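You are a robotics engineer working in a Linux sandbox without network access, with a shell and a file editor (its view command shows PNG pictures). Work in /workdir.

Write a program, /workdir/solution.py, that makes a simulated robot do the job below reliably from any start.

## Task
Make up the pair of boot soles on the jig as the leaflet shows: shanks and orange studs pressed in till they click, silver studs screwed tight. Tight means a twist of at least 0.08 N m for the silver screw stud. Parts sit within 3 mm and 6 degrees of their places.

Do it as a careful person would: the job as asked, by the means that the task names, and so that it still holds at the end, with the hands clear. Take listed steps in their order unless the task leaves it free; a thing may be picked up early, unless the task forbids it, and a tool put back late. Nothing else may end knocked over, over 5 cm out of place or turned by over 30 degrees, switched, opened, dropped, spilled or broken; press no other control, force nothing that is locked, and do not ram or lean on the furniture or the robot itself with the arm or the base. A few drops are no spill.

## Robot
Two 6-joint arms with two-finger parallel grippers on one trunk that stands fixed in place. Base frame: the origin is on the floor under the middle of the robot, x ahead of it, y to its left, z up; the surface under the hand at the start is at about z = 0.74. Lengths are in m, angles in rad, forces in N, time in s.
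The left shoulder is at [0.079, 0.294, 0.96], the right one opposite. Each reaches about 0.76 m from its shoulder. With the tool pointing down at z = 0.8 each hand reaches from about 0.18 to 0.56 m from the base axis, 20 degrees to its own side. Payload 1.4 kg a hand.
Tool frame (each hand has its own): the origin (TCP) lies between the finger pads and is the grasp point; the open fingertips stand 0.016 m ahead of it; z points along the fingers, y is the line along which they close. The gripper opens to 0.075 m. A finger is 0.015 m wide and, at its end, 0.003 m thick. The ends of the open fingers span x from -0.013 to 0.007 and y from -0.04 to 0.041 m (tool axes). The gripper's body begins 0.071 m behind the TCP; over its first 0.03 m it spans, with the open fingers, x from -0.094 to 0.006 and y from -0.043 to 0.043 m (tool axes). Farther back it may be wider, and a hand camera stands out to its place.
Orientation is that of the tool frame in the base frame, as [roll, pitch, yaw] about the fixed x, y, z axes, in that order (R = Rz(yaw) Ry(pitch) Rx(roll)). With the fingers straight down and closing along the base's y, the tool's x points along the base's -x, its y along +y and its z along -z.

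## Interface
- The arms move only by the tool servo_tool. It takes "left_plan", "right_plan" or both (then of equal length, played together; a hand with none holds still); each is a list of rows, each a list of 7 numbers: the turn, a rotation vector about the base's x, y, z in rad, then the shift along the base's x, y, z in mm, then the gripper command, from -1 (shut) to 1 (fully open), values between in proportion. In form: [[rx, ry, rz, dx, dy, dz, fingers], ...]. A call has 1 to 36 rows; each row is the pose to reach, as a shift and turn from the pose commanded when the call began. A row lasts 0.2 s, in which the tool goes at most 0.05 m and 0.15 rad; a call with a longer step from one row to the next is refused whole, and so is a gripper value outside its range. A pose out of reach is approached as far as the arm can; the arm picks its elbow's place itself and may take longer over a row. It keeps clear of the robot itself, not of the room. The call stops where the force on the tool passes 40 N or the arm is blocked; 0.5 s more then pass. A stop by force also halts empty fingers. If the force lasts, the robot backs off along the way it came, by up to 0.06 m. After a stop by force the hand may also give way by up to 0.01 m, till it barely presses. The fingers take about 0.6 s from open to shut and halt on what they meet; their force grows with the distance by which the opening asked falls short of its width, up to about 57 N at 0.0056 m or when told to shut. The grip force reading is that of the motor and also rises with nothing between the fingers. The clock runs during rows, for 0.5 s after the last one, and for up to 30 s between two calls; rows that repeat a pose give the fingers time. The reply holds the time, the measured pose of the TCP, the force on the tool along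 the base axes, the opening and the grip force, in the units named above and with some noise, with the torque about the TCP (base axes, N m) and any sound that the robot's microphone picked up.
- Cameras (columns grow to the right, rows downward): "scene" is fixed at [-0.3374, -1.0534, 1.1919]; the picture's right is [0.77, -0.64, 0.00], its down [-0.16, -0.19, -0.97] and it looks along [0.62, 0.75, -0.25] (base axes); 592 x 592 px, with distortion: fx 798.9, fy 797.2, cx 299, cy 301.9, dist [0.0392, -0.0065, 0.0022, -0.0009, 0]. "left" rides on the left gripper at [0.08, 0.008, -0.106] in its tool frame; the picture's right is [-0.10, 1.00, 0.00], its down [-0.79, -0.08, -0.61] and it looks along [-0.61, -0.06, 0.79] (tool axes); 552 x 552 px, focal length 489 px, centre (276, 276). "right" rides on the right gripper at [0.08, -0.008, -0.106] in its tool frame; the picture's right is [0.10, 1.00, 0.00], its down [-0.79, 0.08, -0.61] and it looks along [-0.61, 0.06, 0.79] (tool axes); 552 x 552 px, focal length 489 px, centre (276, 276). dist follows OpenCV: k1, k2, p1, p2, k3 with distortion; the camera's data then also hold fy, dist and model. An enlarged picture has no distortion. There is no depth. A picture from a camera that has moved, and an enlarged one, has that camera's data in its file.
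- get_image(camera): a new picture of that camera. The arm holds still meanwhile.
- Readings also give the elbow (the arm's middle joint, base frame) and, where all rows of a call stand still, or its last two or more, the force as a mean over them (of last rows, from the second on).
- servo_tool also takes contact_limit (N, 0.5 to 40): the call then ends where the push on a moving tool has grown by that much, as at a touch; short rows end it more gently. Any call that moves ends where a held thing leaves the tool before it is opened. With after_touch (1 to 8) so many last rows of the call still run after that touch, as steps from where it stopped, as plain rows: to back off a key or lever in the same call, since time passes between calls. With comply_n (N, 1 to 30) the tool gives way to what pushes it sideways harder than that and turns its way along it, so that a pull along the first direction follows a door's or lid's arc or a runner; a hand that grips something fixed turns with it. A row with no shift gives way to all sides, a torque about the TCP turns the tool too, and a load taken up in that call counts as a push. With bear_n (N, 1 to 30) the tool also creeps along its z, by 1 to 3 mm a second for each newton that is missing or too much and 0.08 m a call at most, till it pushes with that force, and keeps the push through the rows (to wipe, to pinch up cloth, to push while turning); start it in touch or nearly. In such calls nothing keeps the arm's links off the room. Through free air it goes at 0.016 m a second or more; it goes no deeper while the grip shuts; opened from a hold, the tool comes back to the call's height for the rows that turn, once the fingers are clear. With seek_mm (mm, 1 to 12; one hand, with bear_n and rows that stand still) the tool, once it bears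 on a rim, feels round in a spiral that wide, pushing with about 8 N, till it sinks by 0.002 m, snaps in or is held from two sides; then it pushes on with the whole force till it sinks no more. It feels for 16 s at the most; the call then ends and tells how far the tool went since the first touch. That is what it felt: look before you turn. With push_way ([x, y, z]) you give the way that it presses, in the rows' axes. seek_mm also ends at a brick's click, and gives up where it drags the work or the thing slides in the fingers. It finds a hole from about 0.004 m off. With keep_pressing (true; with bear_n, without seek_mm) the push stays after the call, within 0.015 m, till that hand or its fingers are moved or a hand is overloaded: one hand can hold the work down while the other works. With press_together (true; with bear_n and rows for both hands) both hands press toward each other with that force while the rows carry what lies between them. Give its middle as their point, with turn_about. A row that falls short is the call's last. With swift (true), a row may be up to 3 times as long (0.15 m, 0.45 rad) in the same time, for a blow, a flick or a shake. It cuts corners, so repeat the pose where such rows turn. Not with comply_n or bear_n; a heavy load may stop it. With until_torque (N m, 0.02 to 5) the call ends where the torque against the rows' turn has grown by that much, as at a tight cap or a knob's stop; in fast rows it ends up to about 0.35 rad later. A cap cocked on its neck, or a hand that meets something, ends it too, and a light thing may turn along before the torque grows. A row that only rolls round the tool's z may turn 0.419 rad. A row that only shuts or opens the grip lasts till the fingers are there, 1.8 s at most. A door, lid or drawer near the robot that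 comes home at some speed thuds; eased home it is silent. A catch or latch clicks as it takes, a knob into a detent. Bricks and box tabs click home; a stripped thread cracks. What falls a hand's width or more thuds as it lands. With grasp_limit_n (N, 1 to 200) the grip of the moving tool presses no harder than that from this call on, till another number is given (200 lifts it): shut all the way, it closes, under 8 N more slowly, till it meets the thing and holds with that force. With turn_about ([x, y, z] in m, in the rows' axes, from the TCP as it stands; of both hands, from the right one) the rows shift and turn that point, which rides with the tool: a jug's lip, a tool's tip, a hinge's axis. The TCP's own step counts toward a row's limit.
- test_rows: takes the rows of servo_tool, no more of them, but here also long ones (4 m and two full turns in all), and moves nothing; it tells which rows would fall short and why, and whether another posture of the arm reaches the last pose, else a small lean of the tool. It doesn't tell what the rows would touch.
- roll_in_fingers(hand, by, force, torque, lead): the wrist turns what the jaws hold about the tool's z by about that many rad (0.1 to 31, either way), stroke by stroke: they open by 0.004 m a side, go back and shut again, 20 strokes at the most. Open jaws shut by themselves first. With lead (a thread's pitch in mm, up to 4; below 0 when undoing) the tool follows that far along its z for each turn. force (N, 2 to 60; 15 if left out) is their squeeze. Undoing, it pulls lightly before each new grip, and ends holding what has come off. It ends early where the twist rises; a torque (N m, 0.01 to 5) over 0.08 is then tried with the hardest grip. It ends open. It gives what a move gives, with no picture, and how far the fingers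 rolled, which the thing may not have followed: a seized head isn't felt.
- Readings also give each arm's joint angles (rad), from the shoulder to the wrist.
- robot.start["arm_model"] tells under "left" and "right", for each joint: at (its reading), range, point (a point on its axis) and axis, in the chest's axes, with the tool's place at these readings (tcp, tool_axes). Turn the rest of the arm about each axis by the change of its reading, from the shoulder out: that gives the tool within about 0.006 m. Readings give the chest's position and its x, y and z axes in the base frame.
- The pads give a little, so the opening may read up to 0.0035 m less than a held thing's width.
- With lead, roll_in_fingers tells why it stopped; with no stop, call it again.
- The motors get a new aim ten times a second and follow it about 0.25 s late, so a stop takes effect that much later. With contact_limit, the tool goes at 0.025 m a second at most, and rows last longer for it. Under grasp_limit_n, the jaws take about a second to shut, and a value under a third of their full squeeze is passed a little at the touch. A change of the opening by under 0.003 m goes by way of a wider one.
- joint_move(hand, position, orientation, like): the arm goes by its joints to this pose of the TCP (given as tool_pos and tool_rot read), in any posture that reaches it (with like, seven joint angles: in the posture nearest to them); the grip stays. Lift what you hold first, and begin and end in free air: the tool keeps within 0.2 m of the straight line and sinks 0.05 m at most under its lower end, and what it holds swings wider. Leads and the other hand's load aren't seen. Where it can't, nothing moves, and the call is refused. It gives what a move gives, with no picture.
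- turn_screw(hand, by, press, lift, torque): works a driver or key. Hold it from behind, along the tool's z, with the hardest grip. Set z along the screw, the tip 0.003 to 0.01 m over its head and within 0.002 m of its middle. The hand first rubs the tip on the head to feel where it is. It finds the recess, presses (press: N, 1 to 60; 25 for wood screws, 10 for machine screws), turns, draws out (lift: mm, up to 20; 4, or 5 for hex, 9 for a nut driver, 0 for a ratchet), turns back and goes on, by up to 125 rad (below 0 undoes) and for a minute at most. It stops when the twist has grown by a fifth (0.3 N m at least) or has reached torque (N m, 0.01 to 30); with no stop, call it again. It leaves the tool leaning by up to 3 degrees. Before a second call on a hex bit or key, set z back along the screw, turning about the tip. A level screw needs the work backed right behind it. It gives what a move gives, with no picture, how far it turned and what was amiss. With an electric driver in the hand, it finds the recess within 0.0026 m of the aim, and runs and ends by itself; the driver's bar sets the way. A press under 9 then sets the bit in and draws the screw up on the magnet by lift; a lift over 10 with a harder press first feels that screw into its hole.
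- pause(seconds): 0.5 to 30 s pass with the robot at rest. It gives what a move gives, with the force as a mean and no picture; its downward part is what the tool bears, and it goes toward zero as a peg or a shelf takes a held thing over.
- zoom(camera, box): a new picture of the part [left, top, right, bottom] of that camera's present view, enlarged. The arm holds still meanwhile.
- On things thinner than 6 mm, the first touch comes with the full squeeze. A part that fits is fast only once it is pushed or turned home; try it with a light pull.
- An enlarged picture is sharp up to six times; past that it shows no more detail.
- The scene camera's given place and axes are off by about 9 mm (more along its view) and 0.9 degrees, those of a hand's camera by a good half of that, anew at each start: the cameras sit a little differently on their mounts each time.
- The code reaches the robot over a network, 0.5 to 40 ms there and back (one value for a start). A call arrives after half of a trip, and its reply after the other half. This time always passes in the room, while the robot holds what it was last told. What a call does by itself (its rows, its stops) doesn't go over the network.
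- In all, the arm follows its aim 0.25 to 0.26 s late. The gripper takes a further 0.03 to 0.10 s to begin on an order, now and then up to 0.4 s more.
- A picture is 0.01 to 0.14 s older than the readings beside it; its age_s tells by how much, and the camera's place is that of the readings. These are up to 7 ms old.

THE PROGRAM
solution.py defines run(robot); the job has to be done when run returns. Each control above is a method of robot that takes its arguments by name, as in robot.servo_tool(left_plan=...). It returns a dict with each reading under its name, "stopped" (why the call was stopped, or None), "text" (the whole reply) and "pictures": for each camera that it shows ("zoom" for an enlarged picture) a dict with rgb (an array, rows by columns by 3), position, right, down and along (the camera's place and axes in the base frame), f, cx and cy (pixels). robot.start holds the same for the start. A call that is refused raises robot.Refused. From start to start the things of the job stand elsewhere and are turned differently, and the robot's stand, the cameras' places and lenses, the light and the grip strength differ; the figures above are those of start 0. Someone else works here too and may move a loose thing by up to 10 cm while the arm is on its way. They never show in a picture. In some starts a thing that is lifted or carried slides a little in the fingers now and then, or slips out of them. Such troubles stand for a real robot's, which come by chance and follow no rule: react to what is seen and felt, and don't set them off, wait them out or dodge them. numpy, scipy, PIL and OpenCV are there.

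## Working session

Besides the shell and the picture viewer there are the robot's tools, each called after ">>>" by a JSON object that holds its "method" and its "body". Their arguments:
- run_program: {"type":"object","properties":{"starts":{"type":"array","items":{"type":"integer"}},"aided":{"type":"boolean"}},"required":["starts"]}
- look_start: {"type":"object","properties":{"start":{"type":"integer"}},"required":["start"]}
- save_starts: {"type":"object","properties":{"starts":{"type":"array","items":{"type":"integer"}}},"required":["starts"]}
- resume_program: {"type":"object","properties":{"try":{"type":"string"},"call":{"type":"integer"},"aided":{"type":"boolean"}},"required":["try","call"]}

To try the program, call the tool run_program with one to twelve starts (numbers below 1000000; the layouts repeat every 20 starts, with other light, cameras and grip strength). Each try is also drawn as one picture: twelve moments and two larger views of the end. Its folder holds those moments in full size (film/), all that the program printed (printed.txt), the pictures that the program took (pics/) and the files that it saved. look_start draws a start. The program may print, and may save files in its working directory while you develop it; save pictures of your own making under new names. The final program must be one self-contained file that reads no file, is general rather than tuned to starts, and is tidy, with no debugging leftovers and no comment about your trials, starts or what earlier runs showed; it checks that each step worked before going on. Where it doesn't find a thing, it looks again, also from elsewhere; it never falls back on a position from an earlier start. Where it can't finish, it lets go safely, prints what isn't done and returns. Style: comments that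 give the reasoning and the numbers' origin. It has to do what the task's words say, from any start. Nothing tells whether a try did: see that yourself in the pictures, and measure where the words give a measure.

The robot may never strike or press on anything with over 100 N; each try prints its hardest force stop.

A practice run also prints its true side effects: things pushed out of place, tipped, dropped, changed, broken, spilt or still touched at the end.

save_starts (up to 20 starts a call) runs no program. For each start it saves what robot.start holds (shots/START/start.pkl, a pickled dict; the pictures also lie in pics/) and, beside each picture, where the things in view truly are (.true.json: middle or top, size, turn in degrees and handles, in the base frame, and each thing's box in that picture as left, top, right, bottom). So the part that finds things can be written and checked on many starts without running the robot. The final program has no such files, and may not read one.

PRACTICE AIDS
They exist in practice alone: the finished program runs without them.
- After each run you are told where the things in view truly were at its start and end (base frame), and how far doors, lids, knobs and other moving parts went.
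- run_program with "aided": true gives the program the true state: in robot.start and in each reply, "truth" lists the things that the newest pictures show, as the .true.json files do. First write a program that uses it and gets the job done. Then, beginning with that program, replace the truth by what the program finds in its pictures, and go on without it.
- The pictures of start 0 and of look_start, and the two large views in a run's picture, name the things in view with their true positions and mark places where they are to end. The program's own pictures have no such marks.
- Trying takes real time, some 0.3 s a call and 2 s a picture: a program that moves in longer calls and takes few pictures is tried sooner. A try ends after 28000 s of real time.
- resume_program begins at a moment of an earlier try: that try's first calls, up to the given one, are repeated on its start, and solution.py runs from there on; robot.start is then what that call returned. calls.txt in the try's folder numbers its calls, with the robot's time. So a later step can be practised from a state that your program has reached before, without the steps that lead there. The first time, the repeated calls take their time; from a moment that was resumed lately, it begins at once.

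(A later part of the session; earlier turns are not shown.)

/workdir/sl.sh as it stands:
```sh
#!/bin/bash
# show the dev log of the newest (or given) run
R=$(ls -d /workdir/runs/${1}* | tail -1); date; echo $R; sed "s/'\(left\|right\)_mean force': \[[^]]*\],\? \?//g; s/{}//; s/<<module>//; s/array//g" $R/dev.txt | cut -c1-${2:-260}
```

```bash
cd /workdir; python3 dev/stat.py 026 | cut -c1-300; ./sl.sh 026_start1 210 | awk '/===== 6 /,/===== 7 /' | grep -v "pic " | head -70
```

```text
/workdir/runs/026_start1
  1 right right sole 04:54:21 33s tilt 28.3 held [31.8 1.4 -3.7]  (-0.5,-0.1,17.7 | -0.6,-0.3,16.4) (-0.5,0.2,7.8 | -0.7,-0.1,7.9) (-0.6,0.2,0.2 | -0.7,0.0,0.2) 3
  2 left left sole 04:55:08 46s tilt 28.1 held [31.3 -1.5 -3.9]  (-0.8,-0.3,18.9 | -1.1,0.2,17.6) (-1.3,-0.3,4.1 | -1.2,-0.3,3.9) (-1.2,-0.2,0.6 | -1.1,-0.3,0.3) 3
  3 right clamp bar 04:56:02 50s tilt 41.1 held [2.4 0.1 24.7]  (-4.5,-4.2,13.8 | -4.5,-4.2,14.0) (-0.2,0.0,9.8 | -0.2,0.0,8.2) (0.7,0.9,0.1 | 0.7,0.9,0.0) 3
  4 right shank 04:57:07 41s tilt 25.7 held [3.1 0.0 19.2]  (-3.4,-3.0,7.2) (0.2,0.1,2.8) 2
  5 left shank 04:58:13 57s tilt 24.9 held [4.2 -0.5 20.1]  (-4.6,3.0,6.9) (3.7,-1.2,6.9) (0.7,-0.3,1.3) 3
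  6 left orange stud 04:59:48 130s tilt 49.3 held [9.1 -0.0 19.3]  (2.8,5.4,4.5) (2.1,-0.1,5.6) (1.9,0.4,4.5) (-0.3,-1.6,4.3) (-2.6,2.5,4.5) (0.7,-0.1,1.7) (-4.2,3.6,5.4) (0.1,-1.9,4.4) (-4.4,4.3,4.5) (0.8,-0.2,1.4) 10 Trying again: the orange stud did not click. Trying again: the orange stud did no
/workdir/runs/026_start8
  1 right right sole 04:54:23 38s tilt 28.3 held [31.1 1.6 -3.7]  (-0.5,0.1,17.9 | -1.1,-0.9,17.6) (-0.5,0.3,5.6 | -0.4,0.4,5.0) (-0.1,0.0,1.3 | -0.2,-0.1,1.1) 3
  2 left left sole 04:55:17 38s tilt 28.0 held [31.4 -1.7 -4.5]  (-0.5,-0.1,18.2 | -0.5,-0.2,17.5) (-0.7,-0.6,6.3 | -0.7,-0.5,6.1) (-0.5,-0.5,0.7 | -0.5,-0.6,0.6) 3
  3 right clamp bar 04:56:02 72s tilt 42.9 held [9.0 0.1 18.1]  (-5.2,-6.0,15.8 | -4.7,-6.3,15.4) (-0.4,-0.2,7.5 | 0.2,-0.6,5.7) (-0.1,0.1,1.4 | -0.3,0.2,0.3) 3 Trying again: the fingers closed to 64 mm on the clamp bar.
  4 right shank 04:57:42 35s tilt 25.5 held [3.5 0.1 21.5]  (-3.3,-1.7,7.7) (0.6,-0.2,0.2) 2
  5 left shank 04:58:46 49s tilt 25.3 held [3.3 -0.0 19.2]  (-4.4,2.9,6.9) (0.5,0.1,1.2) 2
  6 left orange stud 05:00:03 67s tilt 44.4 held [10.3 -0.1 18.4]  (-3.9,1.8,4.4) (0.2,-0.2,0.9) (-3.9,1.8,6.1) (-0.6,-0.3,1.0) 4 Trying again: the orange stud did not click.
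  7 left orange stud 05:01:59 35s tilt 38.0 held [8.7 -0.2 19.2]  (-1.3,4.0,6.7) (-1.0,-0.4,1.4) 2
  8 left orange stud 05:02:53 35s tilt 32.1 held [5.8 0.1 19.9]  (-0.8,3.8,6.7) (-0.8,-0.2,1.2) 2
  9 left orange stud 05:03:52 34s tilt 28.0 held [4.1 0.1 20.5]  (-2.4,3.5,6.8) (-1.0,0.0,1.3) 2
  10 right orange stud 05:04:52 114s tilt 55.0 held [9.3 -0.3 16.9]  (-3.5,-3.1,6.7) (1.0,-0.4,5.6) (2.8,0.1,3.0) (-3.9,-3.3,5.6) (1.1,0.0,0.8) (-3.3,-3.9,5.8) (-0.7,-0.3,0.7) (-3.0,-2.1,6.1) (-1.5,-0.6,0.8) 9 Trying again: the orange stud did not click. Trying again: the orange stud did not click. 
===== 6 left orange stud 04:59:48
#158 t=291.2  left go<take<once  (3, ([-2.1, 2.1, 15.6])) -> [556.3 72.7 800.5] F [1.8, -1.5, 0.0] M [-0.04, -0.04, 0.01] w 0.0257 0.1   1.1s
#159 t=294.5  left go<take<once  (13, ([-44.3, 193.3, -7.9])) -> [511.6 265.8 798.7] F [-0.9, -0.2, 0.9] M [-0.03, 0.03, -0.07] w 0.0325 0.1   2.6s
   fit see share 1.00 n 61 x [-0.8 -0.3 -1.1 0.0 0.0 -0.1 -0.1 0.0] doubt [1.5 0.2 0.7 0.3 0.3 2.0] T [514.8 263.3 751.4] [0.0 0.0 -17.9]
#161 t=297.0  left land<take<once  (9, ([5.2, -7.8, -23.1])) -> [514.7 258.0 775.6] F [-1.8, -0.3, 0.4] M [-0.01, 0.03, -0.05] w 0.0325 0.0   1.9s
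   LAND lead [1.4 -0.4 -1.3] [0.0 -0.3 0.2] off [-2.1 -0.2 -0.0] [-0.3 0.1 0.1]
#162 t=298.1  left press<take<once  (3, ([-9.3, 0.6, -9.4])) -> [512.9 258.6 773.0] F [-1.8, -0.5, 1.8] M [0.02, -0.05, -0.02] w 0.0325 0.2   1.9s
   PRESS (2,)  moved [-1.9 0.5 -2.5] [0.1 0.4 0.1]
   fit see share 1.00 n 65 x [-1.6 0.8 -0.0 -0.0 -0.0 0.1 -0.1 0.0] doubt [0.7 0.1 0.2 0.3 0.3 2.0] T [513.6 264.5 751.8] [0.0 -0.0 -17.8]
#164 t=300.7  left land<take<once  (10, ([9.4, 0.7, 8.3])) -> [515.8 259.3 773.3] F [-0.6, 0.5, 1.6] M [-0.01, 0.03, -0.02] w 0.0325 0.2   2.8s
   LAND lead [1.3 -0.4 -0.6] [0.1 -0.3 0.1] off [0.2 0.0 -1.2] [-0.1 0.1 0.0]
#165 t=303.3  left land<take<once  (10, ([-0.1, -0.0, 0.7])) -> [516.8 259.9 775.8] F [-0.2, -0.1, 0.5] M [0.01, 0.03, -0.04] w 0.0325 0.1   2.0s
   LAND lead [0.6 -0.8 -1.4] [0.1 -0.3 0.2] off [1.1 0.7 1.3] [0.0 -0.1 -0.0]
#166 t=305.9  left land<take<once  (10, ([-0.7, -0.4, -0.8])) -> [513.1 259.9 773.8] F [-0.3, 0.3, 0.7] M [0.0, 0.03, 0.0] w 0.0325 0.0   2.5s
   LAND lead [2.2 -1.1 -1.0] [0.1 -0.3 0.2] off [-2.6 0.4 -0.6] [0.1 0.1 -0.1]
#167 t=308.4  left land<take<once  (10, ([1.5, -0.4, 0.4])) -> [516.2 258.3 774.4] F [-1.3, 0.8, 1.8] M [-0.03, 0.04, -0.02] w 0.0325 0.0   1.9s
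   LAND lead [1.8 -0.5 -0.9] [0.0 -0.3 0.2] off [0.6 -0.9 -0.1] [0.1 0.1 -0.0]
#168 t=309.8  left jaws<take<once  (3, ([0.0, 0.0, 0.0])) -> [517.7 258.6 774.6] F [-1.0, -0.2, 1.7] M [0.0, 0.0, 0.0] w 0.0135 55.7   1.3s
#169 t=314.2  left go<enter<press_in  (19, ([134.7, -202.5, 29.1])) -> [650.6 56.8 805.3] F [-2.0, 1.7, 0.1] M [-0.01, 0.0, -0.01] w 0.0135 55.7   4.9s
   fit measure share 0.75 n 36 x [0.2 0.1 0.6 0.1 0.8 -0.0 -0.6 -0.1] doubt [1.1 0.1 0.4 0.9 1.3 1.5] T [651.0 64.9 781.9] [0.2 1.0 -22.6]
   fit see_jig share 0.95 n 270 x [-0.1 -0.4 0.7 0.0 0.0 -0.1 -0.0 0.1 0.0 -0.7] doubt [0.1 0.1 0.1 0.1 0.1 0.1] T [508.0 23.2 751.5] [0.0 -0.1 0.6]
#171 t=316.6  left land<enter<press_in  (9, ([3.0, -5.8, -12.6])) -> [655.7 52.7 793.2] F [-1.3, 1.1, 0.2] M [0.02, 0.03, 0.01] w 0.0135 55.9   2.5s
   LAND lead [1.4 -1.9 -3.0] [-0.0 -0.2 0.3] off [1.3 2.4 0.5] [-0.0 -0.2 -0.1]
#172 t=318.0  left press<enter<press_in  (4, ([-9.0, 3.9, -16.1])) -> [655.5 52.4 790.3] F [-3.3, 1.0, 1.8] M [0.03, 0.0, -0.01] w 0.0135 55.9   2.5s
   PRESS (2,)  moved [-0.1 -0.3 -2.8] [0.4 0.3 0.3]
   fit measure share 0.65 n 28 x [0.3 -0.0 0.0 0.1 0.1 -0.0 -0.4 -0.4] doubt [1.1 0.1 0.4 0.9 1.3 1.5] T [656.5 60.5 767.0] [0.4 0.2 -22.3]
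   fit measure share 0.90 n 36 x [3.4 -0.2 -1.9 0.0 8.7 0.2 -0.4 -0.2] doubt [3.1 0.3 0.8 1.3 2.1 5.9] T [659.4 59.1 765.1] [2.1 8.6 -22.0]
   fit measure share 0.93 n 37 x [1.3 -0.1 -0.2 0.1 0.6 0.1 -0.2 -0.2] doubt [2.7 0.2 0.3 1.0 1.9 4.5] T [660.4 58.6 764.7] [2.3 9.2 -21.9]
   fit see_jig share 0.89 n 256 x [0.0 0.0 -0.3 -0.0 0.2 -0.0 -0.0 0.5 0.1 -0.7] doubt [0.1 0.1 0.1 0.1 0.1 0.1] T [508.0 23.2 751.3] [-0.0 0.0 0.5]
   MISS orange stud [[2.8, 5.4, 4.5]] lean [4.0 8.5 0.6] held [7.7 -0.2 21.5] tilt 41.7
#174 t=321.2  left land<enter<press_in  (12, ([7.3, -8.6, 15.7])) -> [652.3 47.7 791.4] F [-1.6, 0.7, -0.1] M [0.04, 0.02, 0.0] w 0.0135 55.8   5.0s
   LAND lead [2.0 -2.0 -2.3] [-0.2 -0.5 0.1] off [-1.0 0.1 -1.2] [0.3 0.4 0.3]
   fit measure share 0.68 n 34 x [0.5 -0.1 -0.3 0.2 0.4 0.0 -0.6 -0.4] doubt [1.1 0.1 0.1 1.1 1.2 1.5] T [655.7 54.7 767.2] [0.4 0.8 -22.2]
   fit measure share 0.94 n 45 x [5.8 -0.5 -0.8 0.1 -1.0 0.4 -0.1 -0.3] doubt [2.5 0.2 0.3 1.0 2.0 5.9] T [660.6 52.2 766.7] [0.1 -0.6 -21.8]
   fit measure share 0.93 n 42 x [1.5 -0.1 -0.2 0.1 -0.6 0.2 0.0 -0.1] doubt [2.3 0.2 0.3 1.1 1.9 4.5] T [661.9 51.6 766.5] [0.0 -1.2 -21.5]
   fit measure share 0.93 n 43 x [5.1 -0.5 -0.7 0.1 -0.6 0.2 -0.2 -0.2] doubt [2.7 0.2 0.3 1.1 2.0 5.9] T [659.9 52.5 766.7] [0.1 -0.2 -21.9]
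   fit measure share 0.93 n 42 x [1.8 -0.2 -0.2 0.3 -0.7 0.1 0.0 -0.1] doubt [2.4 0.2 0.3 1.2 1.9 4.5] T [661.5 51.7 766.5] [0.3 -0.9 -21.8]
   fit measure share 0.93 n 43 x [5.1 -0.5 -0.7 0.1 -0.6 0.2 -0.2 -0.2] doubt [2.7 0.2 0.3 1.1 2.0 5.9] T [659.9 52.5 766.7] [0.1 -0.2 -21.9]
   fit measure share 0.93 n 42 x [1.8 -0.2 -0.2 0.3 -0.7 0.1 0.0 -0.1] doubt [2.4 0.2 0.3 1.2 1.9 4.5] T [661.5 51.7 766.5] [0.3 -0.9 -21.8]
   fit see_jig share 0.83 n 248 x [-0.5 0.3 0.1 -0.0 -0.1 -0.0 -0.0 0.0 -0.1 -0.7] doubt [0.1 0.1 0.1 0.0 0.0 0.1] T [507.5 23.5 751.3] [-0.0 -0.0 0.5]
#176 t=324.6  left press<enter<press_in  (12, ([-9.7, 4.2, -17.7])) -> [653.4 46.6 789.2] F [-6.4, 3.1, 3.3] M [-0.02, -0.02, -0.1] w 0.0135 55.6   7.3s
   PRESS (2,) {'stir': 1.5} moved [1.4 -0.6 -2.2] [0.2 -0.2 0.1]
   fit measure share 0.80 n 33 x [0.3 -0.0 -0.1 -0.1 0.4 -0.0 -0.5 -0.4] doubt [1.1 0.1 0.1 1.0 1.2 1.5] T [656.8 53.7 765.0] [0.7 1.0 -22.0]
   fit see_jig share 0.80 n 227 x [-0.6 -0.0 -0.7 0.0 0.1 0.0 0.0 0.2 -0.3 -0.5] doubt [0.1 0.1 0.1 0.0 0.1 0.1] T [506.9 23.5 750.8] [0.0 0.1 0.5]
   MISS orange stud [[2.1, -0.1, 5.6]] lean [0.8 0.8 0.5] held [10.5 0.1 17.3] tilt 50.7
#178 t=327.5  left land<enter<press_in  (11, ([11.0, -4.7, 18.8])) -> [653.3 46.4 791.8] F [-2.0, 1.5, 0.6] M [0.01, 0.03, -0.01] w 0.0135 56.5   4.3s
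   LAND lead [2.2 -1.4 -1.6] [-0.4 -0.4 0.0] off [-0.4 -0.9 -1.2] [0.3 -0.1 0.1]
   fit measure share 0.65 n 33 x [0.4 -0.0 -0.0 0.2 0.1 0.0 -0.5 -0.3] doubt [1.1 0.1 0.1 1.1 1.2 1.5] T [657.1 53.2 767.6] [0.5 0.0 -22.4]
   fit measure share 0.96 n 48 x [6.9 -0.6 -0.5 0.1 -2.4 0.1 -0.0 -0.2] doubt [2.2 0.2 0.2 1.0 2.0 5.9] T [662.8 50.3 767.2] [-0.1 -2.5 -22.3]
   fit measure share 0.96 n 48 x [1.7 -0.1 -0.3 0.4 -0.8 -0.0 0.1 0.0] doubt [2.0 0.2 0.3 1.1 1.9 4.5] T [664.4 49.5 767.0] [0.1 -3.3 -22.4]
   fit see_jig share 0.81 n 236 x [0.2 0.3 0.1 0.0 -0.0 0.0 -0.0 0.3 -0.3 -0.6] doubt [0.1 0.1 0.1 0.0 0.0 0.1] T [507.7 23.8 751.4] [0.0 -0.0 0.5]
#180 t=330.2  left land<enter<press_in  (10, ([-5.9, 4.5, 2.1])) -> [649.0 50.7 797.2] F [-1.6, -0.3, 0.3] M [0.01, -0.02, -0.04] w 0.0136 56.2   2.9s
   LAND lead [1.4 -1.5 -3.3] [-0.3 -0.1 -0.0] off [1.4 0.1 2.7] [-0.0 -0.5 0.1]
   fit measure share 0.94 n 49 x [0.0 0.0 -0.0 -0.3 0.2 0.0 0.1 -0.0] doubt [1.1 0.1 0.2 0.9 1.2 1.5] T [659.1 53.9 771.8] [-0.2 -0.3 -22.4]
   fit see_jig share 0.90 n 274 x [0.0 0.0 -0.1 -0.0 -0.1 0.1 -0.0 0.3 -0.1 -0.7] doubt [0.1 0.1 0.1 0.1 0.0 0.1] T [507.7 23.7 751.3] [-0.0 -0.1 0.7]
#182 t=332.7  left land<enter<press_in  (9, ([-1.0, 0.3, -1.6])) -> [646.8 51.1 795.2] F [-1.8, 0.7, 0.9] M [-0.01, 0.06, -0.02] w 0.0136 56.5   2.6s
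   LAND lead [1.7 -1.3 -3.7] [-0.2 -0.0 0.1] off [-0.6 -0.4 0.7] [-0.2 -0.1 -0.2]
   fit measure share 0.96 n 49 x [0.2 -0.0 0.0 -0.1 -0.0 -0.0 0.2 0.0] doubt [1.1 0.1 0.2 0.9 1.2 1.5] T [657.0 54.1 769.8] [-0.4 -0.2 -22.6]
   fit see_jig share 0.90 n 276 x [-0.4 -0.1 0.0 0.0 0.0 -0.1 -0.0 0.1 -0.2 -0.7] doubt [0.1 0.1 0.1 0.1 0.0 0.1] T [507.4 23.7 751.4] [0.0 -0.0 0.5]
#184 t=335.7  left press<enter<press_in  (12, ([-9.9, 4.3, -17.5])) -> [646.9 51.5 790.1] F [0.3, -0.3, 0.8] M [-0.01, 0.0, 0.02] w 0.0136 55.8   5.8s
   PRESS (2,) {'stir': 1.5} moved [-0.1 0.4 -5.0] [0.1 0.4 0.3]
   fit measure share 0.93 n 38 x [-0.1 0.0 -0.1 0.3 0.1 0.0 0.2 0.0] doubt [1.1 0.1 0.2 1.0 1.2 1.5] T [656.8 54.8 764.7] [0.0 0.2 -22.2]
   fit see_jig share 0.85 n 251 x [-0.3 0.3 -0.2 0.0 0.1 -0.1 -0.0 -0.1 -0.1 -0.7] doubt [0.1 0.1 0.1 0.1 0.0 0.1] T [507.1 24.0 751.2] [0.0 0.0 0.4]
   MISS orange stud [[1.9, 0.4, 4.5]] lean [0.0 0.2 0.4] held [5.8 -0.6 24.5] tilt 48.7
#186 t=338.6  left land<enter<press_in  (11, ([7.2, -3.3, 17.0])) -> [643.9 51.7 790.7] F [-2.7, 1.2, 1.0] M [0.03, 0.03, 0.01] w 0.0136 55.9   3.6s
   LAND lead [1.9 -0.9 -1.5] [-0.2 -0.2 0.0] off [-0.2 -0.6 -3.6] [0.1 0.3 0.1]
   fit measure share 0.91 n 39 x [-0.0 -0.0 -0.0 0.2 0.1 -0.0 0.2 -0.1] doubt [1.1 0.1 0.2 1.0 1.2 1.5] T [653.7 55.0 765.3] [0.3 0.3 -22.4]
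   fit see_jig share 0.85 n 252 x [0.1 -0.1 -0.0 0.0 -0.1 -0.0 -0.0 0.0 -0.0 -0.6] doubt [0.1 0.1 0.1 0.1 0.0 0.1] T [507.5 23.6 751.3] [0.0 -0.1 0.5]
#188 t=341.7  left press<enter<press_in  (12, ([-9.9, 4.3, -17.4])) -> [644.5 51.3 789.4] F [1.2, 0.2, 2.6] M [0.01, 0.05, 0.01] w 0.0136 56.0   5.7s
   PRESS (2,) {'stir': 1.5} moved [0.7 -0.1 -1.3] [-0.1 -0.0 -0.1]
```

```bash
cd /workdir; ./sl.sh 026_start8 210 | awk '/===== 3 /,/===== 4 /' | grep -v "pic \|fit find" | head -30;  ./sl.sh 026_start8 210 | awk '/===== 10 /,/===== 11 /' | grep -v "pic " | head -60
```

```text
===== 3 right clamp bar 04:56:02
#75 t=145.6  left go<park<use  (24, ([-242.1, 296.4, 164.0])) -> [302.7 364.9 940.9] F [-0.3, 0.2, 0.2] M [0.0, 0.03, -0.01] w 0.0632 0.0   3.6s
#76 t=148.7  right go<search<locate  (12, ([164.7, 64.2, -39.9])) -> [458.2 -302.8 903.7] F [-0.3, 0.4, -0.2] M [0.01, 0.01, 0.02] w 0.0749 0.0   2.5s
#78 t=156.0  right go<take<once  (18, ([198.7, -7.6, -105.1])) -> [656.2 -309.3 795.8] F [-2.5, -0.6, 0.6] M [0.04, 0.03, 0.03] w 0.0651 0.0   4.6s
   fit see share 0.92 n 244 x [-0.2 1.7 -0.3 0.0 -0.1 -0.2 -0.7 0.2] doubt [0.2 0.4 0.3 0.3 0.1 0.2] T [673.0 -300.2 752.2] [-0.1 -0.1 -89.6]
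#80 t=158.5  right land<take<once  (9, ([9.3, 7.5, -22.1])) -> [666.0 -303.2 774.8] F [-2.8, -1.2, 0.7] M [0.01, 0.0, 0.03] w 0.0651 0.1   1.9s
   LAND lead [0.6 1.3 -2.2] [-0.3 -0.1 -0.1] off [0.5 -1.4 1.1] [0.0 -0.4 -0.1]
#81 t=159.6  right press<take<once  (3, ([-6.2, 1.7, -12.2])) -> [665.0 -302.6 770.7] F [-1.0, -0.5, 1.1] M [0.06, 0.03, 0.04] w 0.0651 0.8   2.7s
   PRESS (2,)  moved [-1.0 0.6 -4.1] [0.2 0.5 -0.1]
   fit see share 0.59 n 140 x [-0.5 -0.3 -0.2 -0.0 0.0 0.1 -0.3 0.0] doubt [0.2 0.4 0.2 0.3 0.1 0.3] T [672.6 -299.7 752.0] [-0.1 -0.1 -89.5]
#83 t=162.2  right land<take<once  (10, ([5.6, -0.4, 9.8])) -> [666.0 -299.7 771.3] F [0.1, -0.6, -0.1] M [0.0, 0.0, 0.02] w 0.0651 0.1   3.4s
   LAND lead [0.1 0.3 -1.7] [-0.2 -0.1 -0.2] off [0.8 1.6 -0.8] [-0.2 0.1 0.0]
#84 t=164.8  right land<take<once  (10, ([-0.5, -1.0, 0.5])) -> [665.6 -301.2 772.5] F [-2.0, -0.6, 0.4] M [0.01, 0.03, 0.03] w 0.0651 0.1   2.0s
   LAND lead [-0.2 0.3 -2.0] [-0.1 -0.1 -0.2] off [0.4 0.1 0.5] [-0.2 -0.1 -0.0]
#85 t=166.3  right jaws<take<once  (3, ([0.0, 0.0, 0.0])) -> [671.4 -303.0 780.6] F [1.4, 1.1, 1.5] M [0.0, -0.01, -0.04] w 0.0 38.2   3.5s
#86 t=167.8  right jaws<take<once  (3, ([0.0, 0.0, 0.0])) -> [667.1 -301.7 771.2] F [0.4, 0.3, 0.6] M [-0.01, -0.03, -0.03] w 0.0641 0.1   3.8s
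PRINT Trying again: the fingers closed to 64 mm on the clamp bar.
#87 t=169.2  right go<search<locate  (4, ([1.9, -0.9, 22.9])) -> [666.1 -300.0 787.3] F [-6.1, -1.4, 0.2] M [0.02, -0.02, 0.07] w 0.0641 0.2   1.7s
#88 t=173.6  right go<search<locate  (19, ([-208.7, 0.6, 106.3])) -> [458.4 -304.3 902.8] F [0.4, -0.7, 1.2] M [0.0, 0.0, 0.0] w 0.0749 0.1   2.8s
#90 t=178.5  right go<take<once  (17, ([206.7, -13.1, -105.4])) -> [664.4 -315.0 796.4] F [-2.1, -0.9, 0.3] M [0.02, 0.01, 0.02] w 0.0403 0.0   3.1s
   fit see share 0.95 n 233 x [1.3 2.1 -0.9 0.1 -0.5 -0.3 -0.3 0.3] doubt [0.5 0.2 0.3 0.3 0.1 0.1] T [682.1 -305.4 751.6] [-0.1 -0.5 -53.0]
#92 t=181.0  right land<take<once  (9, ([9.9, 7.7, -23.5])) -> [675.3 -307.1 773.0] F [-9.5, -1.7, 1.6] M [-0.01, -0.05, 0.03] w 0.0403 0.1   1.9s
   LAND lead [0.1 0.6 -2.5] [-0.2 -0.2 -0.4] off [0.9 0.2 0.1] [0.2 -0.3 -0.1]
#93 t=182.1  right press<take<once  (3, ([-7.1, 1.4, -12.9])) -> [674.9 -306.9 770.4] F [-2.6, -0.8, 0.9] M [-0.01, 0.04, 0.02] w 0.0403 0.2   3.0s
   PRESS (2,)  moved [-0.4 0.2 -2.6] [-0.1 0.1 -0.2]
   fit see share 0.50 n 151 x [0.1 -0.6 -0.3 0.0 0.2 -0.1 -0.3 0.5] doubt [0.3 0.1 0.2 0.2 0.1 0.1] T [681.8 -305.9 751.9] [-0.0 -0.3 -53.0]
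#95 t=185.0  right land<take<once  (11, ([6.2, -2.0, 11.6])) -> [675.3 -307.9 772.9] F [-0.5, 0.0, 0.8] M [-0.01, 0.01, 0.02] w 0.0403 0.0   3.7s
   LAND lead [-0.7 0.7 -3.2] [-0.1 -0.0 -0.3] off [1.3 -0.2 1.3] [-0.1 -0.2 -0.1]
#96 t=187.4  right land<take<once  (9, ([-0.8, 0.1, -0.8])) -> [674.7 -307.6 772.6] F [-2.7, 0.1, -0.1] M [0.0, -0.02, 0.02] w 0.0403 0.0   2.3s
   LAND lead [-1.1 0.6 -3.8] [-0.1 0.1 -0.2] off [0.7 0.1 1.0] [-0.1 -0.2 -0.1]
===== 10 right orange stud 05:04:52
#277 t=474.5  left go<park<use  (21, ([-309.5, 267.1, 144.9])) -> [298.0 364.3 935.4] F [-0.5, -0.1, 0.2] M [-0.01, 0.04, -0.04] w 0.0274 0.1   4.5s
   TEXT ['stops so far: 1']
#278 t=478.4  right go<take<once  (16, ([206.9, 83.5, -150.2])) -> [496.9 -283.8 790.2] F [-0.7, -0.5, 0.6] M [-0.01, 0.0, 0.04] w 0.0328 0.1   3.6s
   TEXT ['stops so far: 1']
   fit see share 1.00 n 62 x [0.1 0.0 -0.9 0.0 0.0 -0.1 -0.4 0.0] doubt [1.5 0.2 0.6 0.3 0.3 2.0] T [515.7 -266.3 751.6] [0.0 0.0 24.0]
#280 t=480.9  right land<take<once  (9, ([9.9, 9.0, -22.2])) -> [506.7 -274.0 768.5] F [-0.7, -1.2, 0.7] M [0.0, 0.01, 0.03] w 0.0328 0.0   2.1s
   TEXT ['stops so far: 1']
   LAND lead [3.8 1.1 -1.3] [0.2 -0.3 -0.1] off [-0.2 0.8 0.5] [0.2 -0.0 0.1]
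#281 t=482.0  right press<take<once  (3, ([-9.7, -0.2, -9.6])) -> [504.8 -274.2 764.8] F [0.7, -0.4, 1.2] M [-0.03, 0.0, -0.05] w 0.0328 0.1   1.9s
   TEXT ['stops so far: 1']
   PRESS (2,)  moved [-1.9 -0.1 -3.7] [0.0 0.7 -0.2]
   fit see share 0.78 n 53 x [-1.0 0.2 -0.1 0.0 -0.0 0.1 -0.8 0.0] doubt [0.9 0.1 0.2 0.3 0.3 2.0] T [514.6 -266.5 751.2] [0.0 -0.0 24.1]
#283 t=484.6  right land<take<once  (10, ([8.8, -0.4, 7.4])) -> [505.9 -275.3 765.7] F [-1.1, 0.2, 1.3] M [0.04, 0.01, 0.03] w 0.0328 0.2   2.7s
   TEXT ['stops so far: 1']
   LAND lead [3.8 1.4 -1.0] [0.2 -0.3 0.2] off [0.0 -0.4 -0.4] [0.1 0.0 -0.4]
#284 t=485.9  right jaws<take<once  (3, ([0.0, 0.0, 0.0])) -> [505.8 -274.5 765.7] F [0.0, -1.0, 0.8] M [0.04, 0.04, 0.03] w 0.0137 56.1   1.4s
   TEXT ['stops so far: 1']
#285 t=490.7  right go<enter<press_in  (20, ([142.6, 251.5, 31.8])) -> [650.9 -25.1 798.5] F [-2.4, -0.5, 0.0] M [-0.01, 0.04, 0.01] w 0.0137 56.1   5.3s
   TEXT ['stops so far: 1']
   fit measure share 0.78 n 39 x [0.6 -0.1 0.2 -0.8 1.0 -0.0 -1.2 -0.4] doubt [1.1 0.1 0.3 0.9 1.2 1.5] T [657.0 -16.4 780.4] [-1.5 1.0 26.1]
   fit see_jig share 0.88 n 221 x [-0.1 0.8 0.5 0.1 0.1 -0.2 -0.0 0.2 0.0 -0.7] doubt [0.2 0.2 0.2 0.1 0.1 0.1] T [511.8 25.1 751.1] [0.2 -0.0 0.2]
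#287 t=493.1  right land<enter<press_in  (9, ([2.2, 7.3, -12.1])) -> [654.2 -18.3 788.4] F [-0.1, -0.5, 0.2] M [-0.01, 0.01, 0.0] w 0.0137 55.8   2.6s
   TEXT ['stops so far: 1']
   LAND lead [2.0 2.8 -3.1] [0.4 -0.1 0.2] off [0.7 -0.9 2.0] [0.3 -0.4 -0.2]
#288 t=494.4  right press<enter<press_in  (4, ([-9.4, -4.5, -17.5])) -> [651.7 -17.4 783.8] F [-1.5, -1.3, 1.4] M [0.01, -0.01, 0.03] w 0.0137 55.9   2.2s
   TEXT ['stops so far: 1']
   PRESS (2,)  moved [-1.9 1.9 -4.6] [-0.3 0.8 0.1]
   fit measure share 0.84 n 37 x [0.2 0.0 0.2 0.1 -0.3 -0.0 -0.3 -0.4] doubt [1.1 0.1 0.2 0.9 1.3 1.5] T [657.5 -8.6 766.1] [0.4 -0.0 25.8]
   fit see_jig share 0.75 n 218 x [-0.9 -0.2 -0.3 0.1 0.2 0.2 -0.0 0.0 0.0 -0.5] doubt [0.1 0.1 0.1 0.1 0.1 0.1] T [510.9 24.8 751.0] [0.3 0.2 0.3]
   MISS orange stud [[-3.5, -3.1, 6.7]] lean [0.1 -0.1 -0.3] held [8.6 -0.1 17.0] tilt 47.6
#290 t=497.4  right land<enter<press_in  (11, ([9.3, 9.4, 15.7])) -> [652.2 -12.9 785.1] F [-2.3, -1.2, 1.9] M [-0.02, 0.03, -0.02] w 0.0137 55.5   3.8s
   TEXT ['stops so far: 1']
   LAND lead [2.7 2.2 -2.6] [0.5 -0.2 0.2] off [-1.2 0.8 -0.7] [-0.1 0.2 -0.0]
   fit measure share 0.78 n 38 x [0.1 -0.1 -0.0 0.9 -0.2 -0.0 -0.3 -0.4] doubt [1.1 0.1 0.2 0.9 1.3 1.5] T [658.4 -3.9 767.2] [1.2 0.3 26.1]
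   fit see_jig share 0.76 n 216 x [0.4 0.3 0.4 -0.0 -0.1 -0.0 -0.0 -0.2 0.0 -0.6] doubt [0.1 0.1 0.1 0.1 0.1 0.1] T [511.3 25.1 751.3] [0.3 0.1 0.3]
#292 t=500.1  right land<enter<press_in  (10, ([1.0, 0.4, 1.1])) -> [654.3 -10.7 788.7] F [-2.1, -1.8, 0.7] M [0.03, 0.01, -0.01] w 0.0137 56.4   3.0s
   TEXT ['stops so far: 1']
   LAND lead [2.0 1.3 -4.0] [0.1 -0.2 0.2] off [1.2 1.5 2.3] [0.6 -0.1 0.0]
   fit measure share 0.69 n 34 x [0.0 0.2 -0.1 -0.6 0.6 -0.0 -0.8 -0.1] doubt [1.1 0.1 0.3 0.9 1.2 1.5] T [660.5 -1.6 770.7] [0.1 0.2 26.1]
   fit measure share 0.94 n 48 x [3.7 0.3 -1.5 -1.2 6.0 -0.0 -0.3 -0.6] doubt [1.9 0.2 0.5 1.0 1.8 5.9] T [663.7 0.2 769.3] [-1.7 5.4 26.2]
   fit measure share 0.96 n 48 x [0.6 0.1 -0.1 -0.3 0.8 -0.2 -0.2 -0.5] doubt [1.9 0.2 0.2 0.9 1.8 4.4] T [664.2 0.5 769.2] [-2.2 6.1 25.9]
   fit see_jig share 0.83 n 224 x [0.1 0.2 -0.0 -0.0 -0.1 -0.0 -0.0 0.3 0.0 -0.8] doubt [0.1 0.1 0.1 0.1 0.1 0.1] T [511.4 25.3 751.2] [0.2 -0.0 0.3]
#294 t=502.6  right land<enter<press_in  (9, ([-5.3, -4.5, -1.5])) -> [646.1 -15.2 783.9] F [-3.5, -0.9, 1.3] M [-0.02, 0.02, 0.04] w 0.0137 56.1   2.8s
   TEXT ['stops so far: 1']
   LAND lead [3.2 0.2 -2.5] [0.5 -0.4 0.2] off [-2.0 1.8 -2.5] [-0.7 0.4 -0.0]
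   fit measure share 0.93 n 42 x [0.1 0.0 0.1 0.2 0.3 -0.0 -0.2 -0.6] doubt [1.1 0.1 0.1 0.8 1.2 1.5] T [657.6 -3.1 766.1] [-0.2 0.8 26.0]
   fit see_jig share 0.72 n 200 x [0.4 -1.1 -0.1 0.0 0.1 -0.0 -0.0 -0.2 0.0 -0.5] doubt [0.2 0.1 0.1 0.1 0.1 0.1] T [511.8 24.3 751.1] [0.3 0.1 0.3]
#296 t=505.4  right land<enter<press_in  (10, ([1.8, -1.6, 1.0])) -> [649.0 -17.3 785.3] F [-1.9, -1.2, 0.5] M [-0.03, 0.03, 0.04] w 0.0137 56.1   3.1s
   TEXT ['stops so far: 1']
   LAND lead [3.3 0.4 -2.2] [0.6 -0.3 0.2] off [-0.1 -0.2 -0.5] [-0.1 -0.1 -0.1]
   fit measure share 0.94 n 47 x [0.1 0.0 -0.0 -0.1 0.2 -0.0 -0.2 -0.6] doubt [1.0 0.1 0.1 0.8 1.2 1.5] T [660.7 -5.0 767.7] [0.0 0.1 25.9]
   fit see_jig share 0.71 n 201 x [-0.3 0.4 0.0 0.0 -0.1 0.1 -0.0 0.7 0.0 -0.4] doubt [0.2 0.1 0.1 0.1 0.1 0.1] T [511.5 24.7 751.1] [0.3 0.0 0.3]
#298 t=508.4  right press<enter<press_in  (12, ([-10.0, -4.8, -18.8])) -> [649.2 -17.8 782.5] F [0.2, -0.3, 1.1] M [0.01, -0.04, -0.02] w 0.0137 56.0   6.0s
   TEXT ['stops so far: 1']
   PRESS (2,) {'stir': 1.5} moved [-0.0 -0.6 -2.8] [0.0 -0.1 -0.2]
   fit measure share 0.98 n 42 x [0.2 0.0 0.0 0.0 0.0 -0.0 -0.2 -0.7] doubt [1.1 0.1 0.1 0.8 1.2 1.5] T [661.1 -5.5 765.0] [0.1 -0.0 25.7]
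   fit see_jig share 0.65 n 162 x [0.1 -1.2 -0.2 -0.0 0.2 0.0 -0.0 0.2 -0.0 -0.4] doubt [0.3 0.1 0.2 0.1 0.1 0.1] T [511.6 23.5 751.0] [0.3 0.2 0.3]
   MISS orange stud [[1.0, -0.4, 5.6]] lean [-0.2 -0.2 -0.4] held [6.5 0.2 21.7] tilt 54.6
#300 t=511.3  right land<enter<press_in  (11, ([11.1, 6.1, 19.1])) -> [650.5 -16.8 785.9] F [-1.3, -0.4, 0.2] M [-0.05, 0.03, 0.0] w 0.0137 56.7   4.2s
```

```bash
cd /workdir; ./sl.sh 026_start8 210 | awk '/===== 10 /,/===== 11 /' | grep  "pic \|press<press_in\|PRESS\|PRINT" | head -40; ./sl.sh 026_start8 210 | awk '/===== 6 /,/===== 7 /' | grep  "pic \|press<press_in\|PRESS\|PRINT" | head -40; ./sl.sh 026_start1 210 | awk '/===== 6 /,/===== 7 /' | grep  "pic \|press<press_in\|PRINT" | head -24
```

```text
#279 pic 97 right ['take', 'once'] 1.6s
   PRESS (2,)  moved [-1.9 -0.1 -3.7] [0.0 0.7 -0.2]
#282 pic 98 right ['take', 'once'] 1.0s
#286 pic 99 right ['see_work', 'enter'] 1.1s
   PRESS (2,)  moved [-1.9 1.9 -4.6] [-0.3 0.8 0.1]
#289 pic 100 right ['see_work', 'enter'] 1.1s
#291 pic 101 right ['see_work', 'enter'] 1.0s
#293 pic 102 right ['see_work', 'enter'] 1.0s
#295 pic 103 right ['see_work', 'enter'] 1.1s
#297 pic 104 right ['see_work', 'enter'] 1.4s
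   PRESS (2,) {'stir': 1.5} moved [-0.0 -0.6 -2.8] [0.0 -0.1 -0.2]
#299 pic 105 right ['see_work', 'enter'] 0.9s
#301 pic 106 right ['see_work', 'enter'] 1.0s
   PRESS (2,) {'stir': 1.5} moved [0.0 0.3 -6.0] [-0.2 0.2 -0.1]
#303 pic 107 right ['see_work', 'enter'] 1.0s
#304 t=516.1  right press<press_in<once  (5, ([-16.0, -7.8, -27.2])) -> [650.0 -15.7 775.6] F [-1.8, -1.2, 3.1] M [0.01, -0.09, 0.04] w 0.0137 56.1   5.9s
   PRESS (5,)  moved [-0.0 0.9 -4.3] [-0.0 -0.1 -0.0]
#305 t=517.6  right press<press_in<once  (5, ([-17.4, -8.4, -25.7])) -> [649.4 -16.4 774.3] F [2.3, 1.4, 5.2] M [-0.01, -0.01, 0.02] w 0.0137 56.4   5.8s
   PRESS (8,)  moved [-0.8 -0.4 -1.3] [-0.1 0.0 -0.2]
#306 t=519.6  right press<press_in<once  (5, ([-25.0, -12.0, -31.8])) -> [653.0 -15.2 778.1] F [1.7, 0.5, 0.2] M [0.04, -0.03, 0.0] w 0.0137 56.0 stopped in row 5 (right hand): the arm was blocked; the commande
   PRESS (12,)  moved [3.7 -0.5 3.8] [0.4 -0.9 -0.2]
PRINT Trying again: the orange stud did not click.
#308 pic 108 right ['see_work', 'enter'] 1.0s
   PRESS (2,)  moved [-1.4 -0.1 -4.4] [-0.2 0.5 -0.1]
#311 pic 109 right ['see_work', 'enter'] 1.0s
#313 pic 110 right ['see_work', 'enter'] 1.0s
#315 pic 111 right ['see_work', 'enter'] 1.4s
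   PRESS (2,) {'stir': 1.5} moved [0.1 -0.4 -7.1] [-0.2 -0.2 -0.4]
#317 pic 112 right ['see_work', 'enter'] 1.0s
#318 t=536.8  right press<press_in<once  (5, ([-15.7, -7.6, -27.4])) -> [649.8 -15.3 775.1] F [-5.0, -1.4, 4.9] M [0.04, -0.06, 0.01] w 0.0136 56.5   5.6s
   PRESS (5,)  moved [-0.9 0.3 -2.7] [-0.0 0.2 -0.0]
#319 t=538.3  right press<press_in<once  (5, ([-16.8, -8.2, -25.8])) -> [649.1 -14.6 774.3] F [-0.6, -1.1, 7.1] M [0.01, -0.02, 0.01] w 0.0136 56.1   5.3s
   PRESS (8,)  moved [-0.3 0.9 -0.8] [-0.0 0.1 0.1]
#320 t=540.3  right press<press_in<once  (5, ([-24.4, -11.9, -32.2])) -> [652.4 -14.2 778.1] F [1.0, -0.1, 0.5] M [-0.01, -0.04, -0.02] w 0.0136 56.2 stopped in row 5 (right hand): the arm was blocked; the comm
   PRESS (12,)  moved [3.1 -1.1 3.8] [0.5 -0.8 -0.1]
PRINT Trying again: the orange stud did not click.
#322 pic 113 right ['see_work', 'enter'] 1.1s
   PRESS (2,)  moved [-0.4 0.8 -2.9] [0.1 0.3 -0.0]
#325 pic 114 right ['see_work', 'enter'] 1.0s
#327 pic 115 right ['see_work', 'enter'] 1.0s
#164 pic 59 left ['take', 'once'] 1.0s
   PRESS (2,)  moved [-2.1 -0.1 -3.4] [-0.0 0.6 0.3]
#167 pic 60 left ['take', 'once'] 0.9s
#171 pic 61 left ['see_work', 'enter'] 1.1s
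   PRESS (2,)  moved [-2.2 -1.0 -4.6] [0.2 0.7 0.1]
#174 pic 62 left ['see_work', 'enter'] 1.0s
#176 pic 63 left ['see_work', 'enter'] 1.0s
#178 pic 64 left ['see_work', 'enter'] 1.0s
#180 pic 65 left ['see_work', 'enter'] 1.4s
#182 pic 66 left ['see_work', 'enter'] 0.9s
   PRESS (2,) {'stir': 1.5} moved [0.1 0.2 -6.5] [-0.1 0.1 0.2]
#184 pic 67 left ['see_work', 'enter'] 1.0s
#185 t=333.1  left press<press_in<once  (4, ([-15.2, 6.6, -24.5])) -> [652.5 46.7 782.3] F [-0.3, -0.3, 3.3] M [-0.01, -0.06, -0.01] w 0.0135 55.4   4.4s
   PRESS (5,)  moved [-0.7 0.1 -2.6] [-0.0 0.0 -0.0]
#186 t=334.4  left press<press_in<once  (4, ([-16.2, 7.0, -23.2])) -> [652.0 46.4 781.0] F [1.4, -1.0, 7.2] M [0.04, 0.06, -0.03] w 0.0135 55.9   3.6s
   PRESS (8,)  moved [-0.3 -0.5 -1.3] [0.1 0.1 0.1]
#187 t=336.4  left press<press_in<once  (5, ([-23.1, 9.9, -28.8])) -> [654.7 45.8 784.9] F [-0.9, 0.7, 1.8] M [-0.01, -0.04, 0.01] w 0.0135 56.4 stopped in row 5 (left hand): the arm was blocked; the commanded 
   PRESS (12,)  moved [2.7 0.5 3.8] [-0.4 -0.9 0.0]
PRINT Trying again: the orange stud did not click.
#189 pic 68 left ['see_work', 'enter'] 0.9s
   PRESS (2,)  moved [-1.2 0.2 -4.4] [0.2 0.5 0.2]
#192 pic 69 left ['see_work', 'enter'] 1.2s
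#194 pic 70 left ['see_work', 'enter'] 0.9s
#196 pic 71 left ['see_work', 'enter'] 0.9s
#198 pic 72 left ['see_work', 'enter'] 1.0s
#200 pic 73 left ['see_work', 'enter'] 0.9s
   PRESS (2,) {'stir': 1.5} moved [-1.8 -0.7 -8.6] [0.1 0.5 0.2]
#202 pic 74 left ['see_work', 'enter'] 0.9s
#203 t=359.1  left press<press_in<once  (4, ([-14.3, 6.1, -24.1])) -> [653.7 45.2 782.9] F [0.0, 0.1, 2.7] M [-0.02, 0.01, 0.02] w 0.0135 55.9   3.3s
   PRESS (5,)  moved [-0.2 0.2 -1.2] [0.1 0.3 0.0]
#204 t=360.4  left press<press_in<once  (4, ([-15.2, 6.6, -22.9])) -> [653.5 45.3 781.0] F [3.2, -0.9, 7.6] M [0.07, 0.14, 0.01] w 0.0135 56.0  {'heard': 'snap'} 3.4s
   PRESS (8,)  moved [-0.2 0.0 -1.9] [0.1 0.2 0.0]
#205 t=362.5  left press<press_in<once  (8, ([38.5, -16.6, 63.9])) -> [655.0 45.4 785.2] F [-2.2, 0.8, -1.0] M [-0.02, -0.02, 0.0] w 0.0135 56.0   5.1s
   PRESS (0,)  moved [1.4 0.6 4.2] [-0.1 -0.5 -0.1]
#160 pic 58 left ['take', 'once'] 1.0s
#163 pic 59 left ['take', 'once'] 0.9s
#170 pic 60 left ['see_work', 'enter'] 1.0s
#173 pic 61 left ['see_work', 'enter'] 1.0s
#175 pic 62 left ['see_work', 'enter'] 1.4s
#177 pic 63 left ['see_work', 'enter'] 1.0s
#179 pic 64 left ['see_work', 'enter'] 1.0s
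#181 pic 65 left ['see_work', 'enter'] 1.0s
#183 pic 66 left ['see_work', 'enter'] 0.9s
#185 pic 67 left ['see_work', 'enter'] 1.0s
#187 pic 68 left ['see_work', 'enter'] 1.2s
#189 pic 69 left ['see_work', 'enter'] 0.9s
#190 t=343.3  left press<press_in<once  (5, ([-15.9, 6.9, -25.0])) -> [643.9 52.3 788.0] F [0.4, 0.4, 4.9] M [0.01, 0.01, 0.01] w 0.0136 55.9   2.9s
#191 t=344.6  left press<press_in<once  (4, ([-16.9, 7.2, -23.4])) -> [643.6 51.3 786.4] F [-1.8, 0.6, 8.7] M [-0.04, 0.02, -0.03] w 0.0136 56.1   3.3s
#192 t=346.7  left press<press_in<once  (5, ([-24.2, 10.3, -29.1])) -> [650.8 48.9 794.9] F [-1.1, 0.1, 0.0] M [-0.04, -0.1, 0.05] w 0.0136 55.9 stopped in row 5 (left hand): the arm was blocked; the commanded 
PRINT Trying again: the orange stud did not click.
#194 pic 70 left ['see_work', 'enter'] 0.9s
#197 pic 71 left ['see_work', 'enter'] 0.9s
#199 pic 72 left ['see_work', 'enter'] 1.3s
#201 pic 73 left ['see_work', 'enter'] 1.0s
#203 pic 74 left ['see_work', 'enter'] 0.9s
#205 pic 75 left ['see_work', 'enter'] 0.9s
#207 pic 76 left ['see_work', 'enter'] 1.0s
#208 t=369.7  left press<press_in<once  (5, ([-14.9, 6.4, -25.6])) -> [650.8 49.2 782.8] F [-0.2, 0.5, 3.1] M [0.03, 0.04, 0.04] w 0.0136 55.7   5.8s
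```

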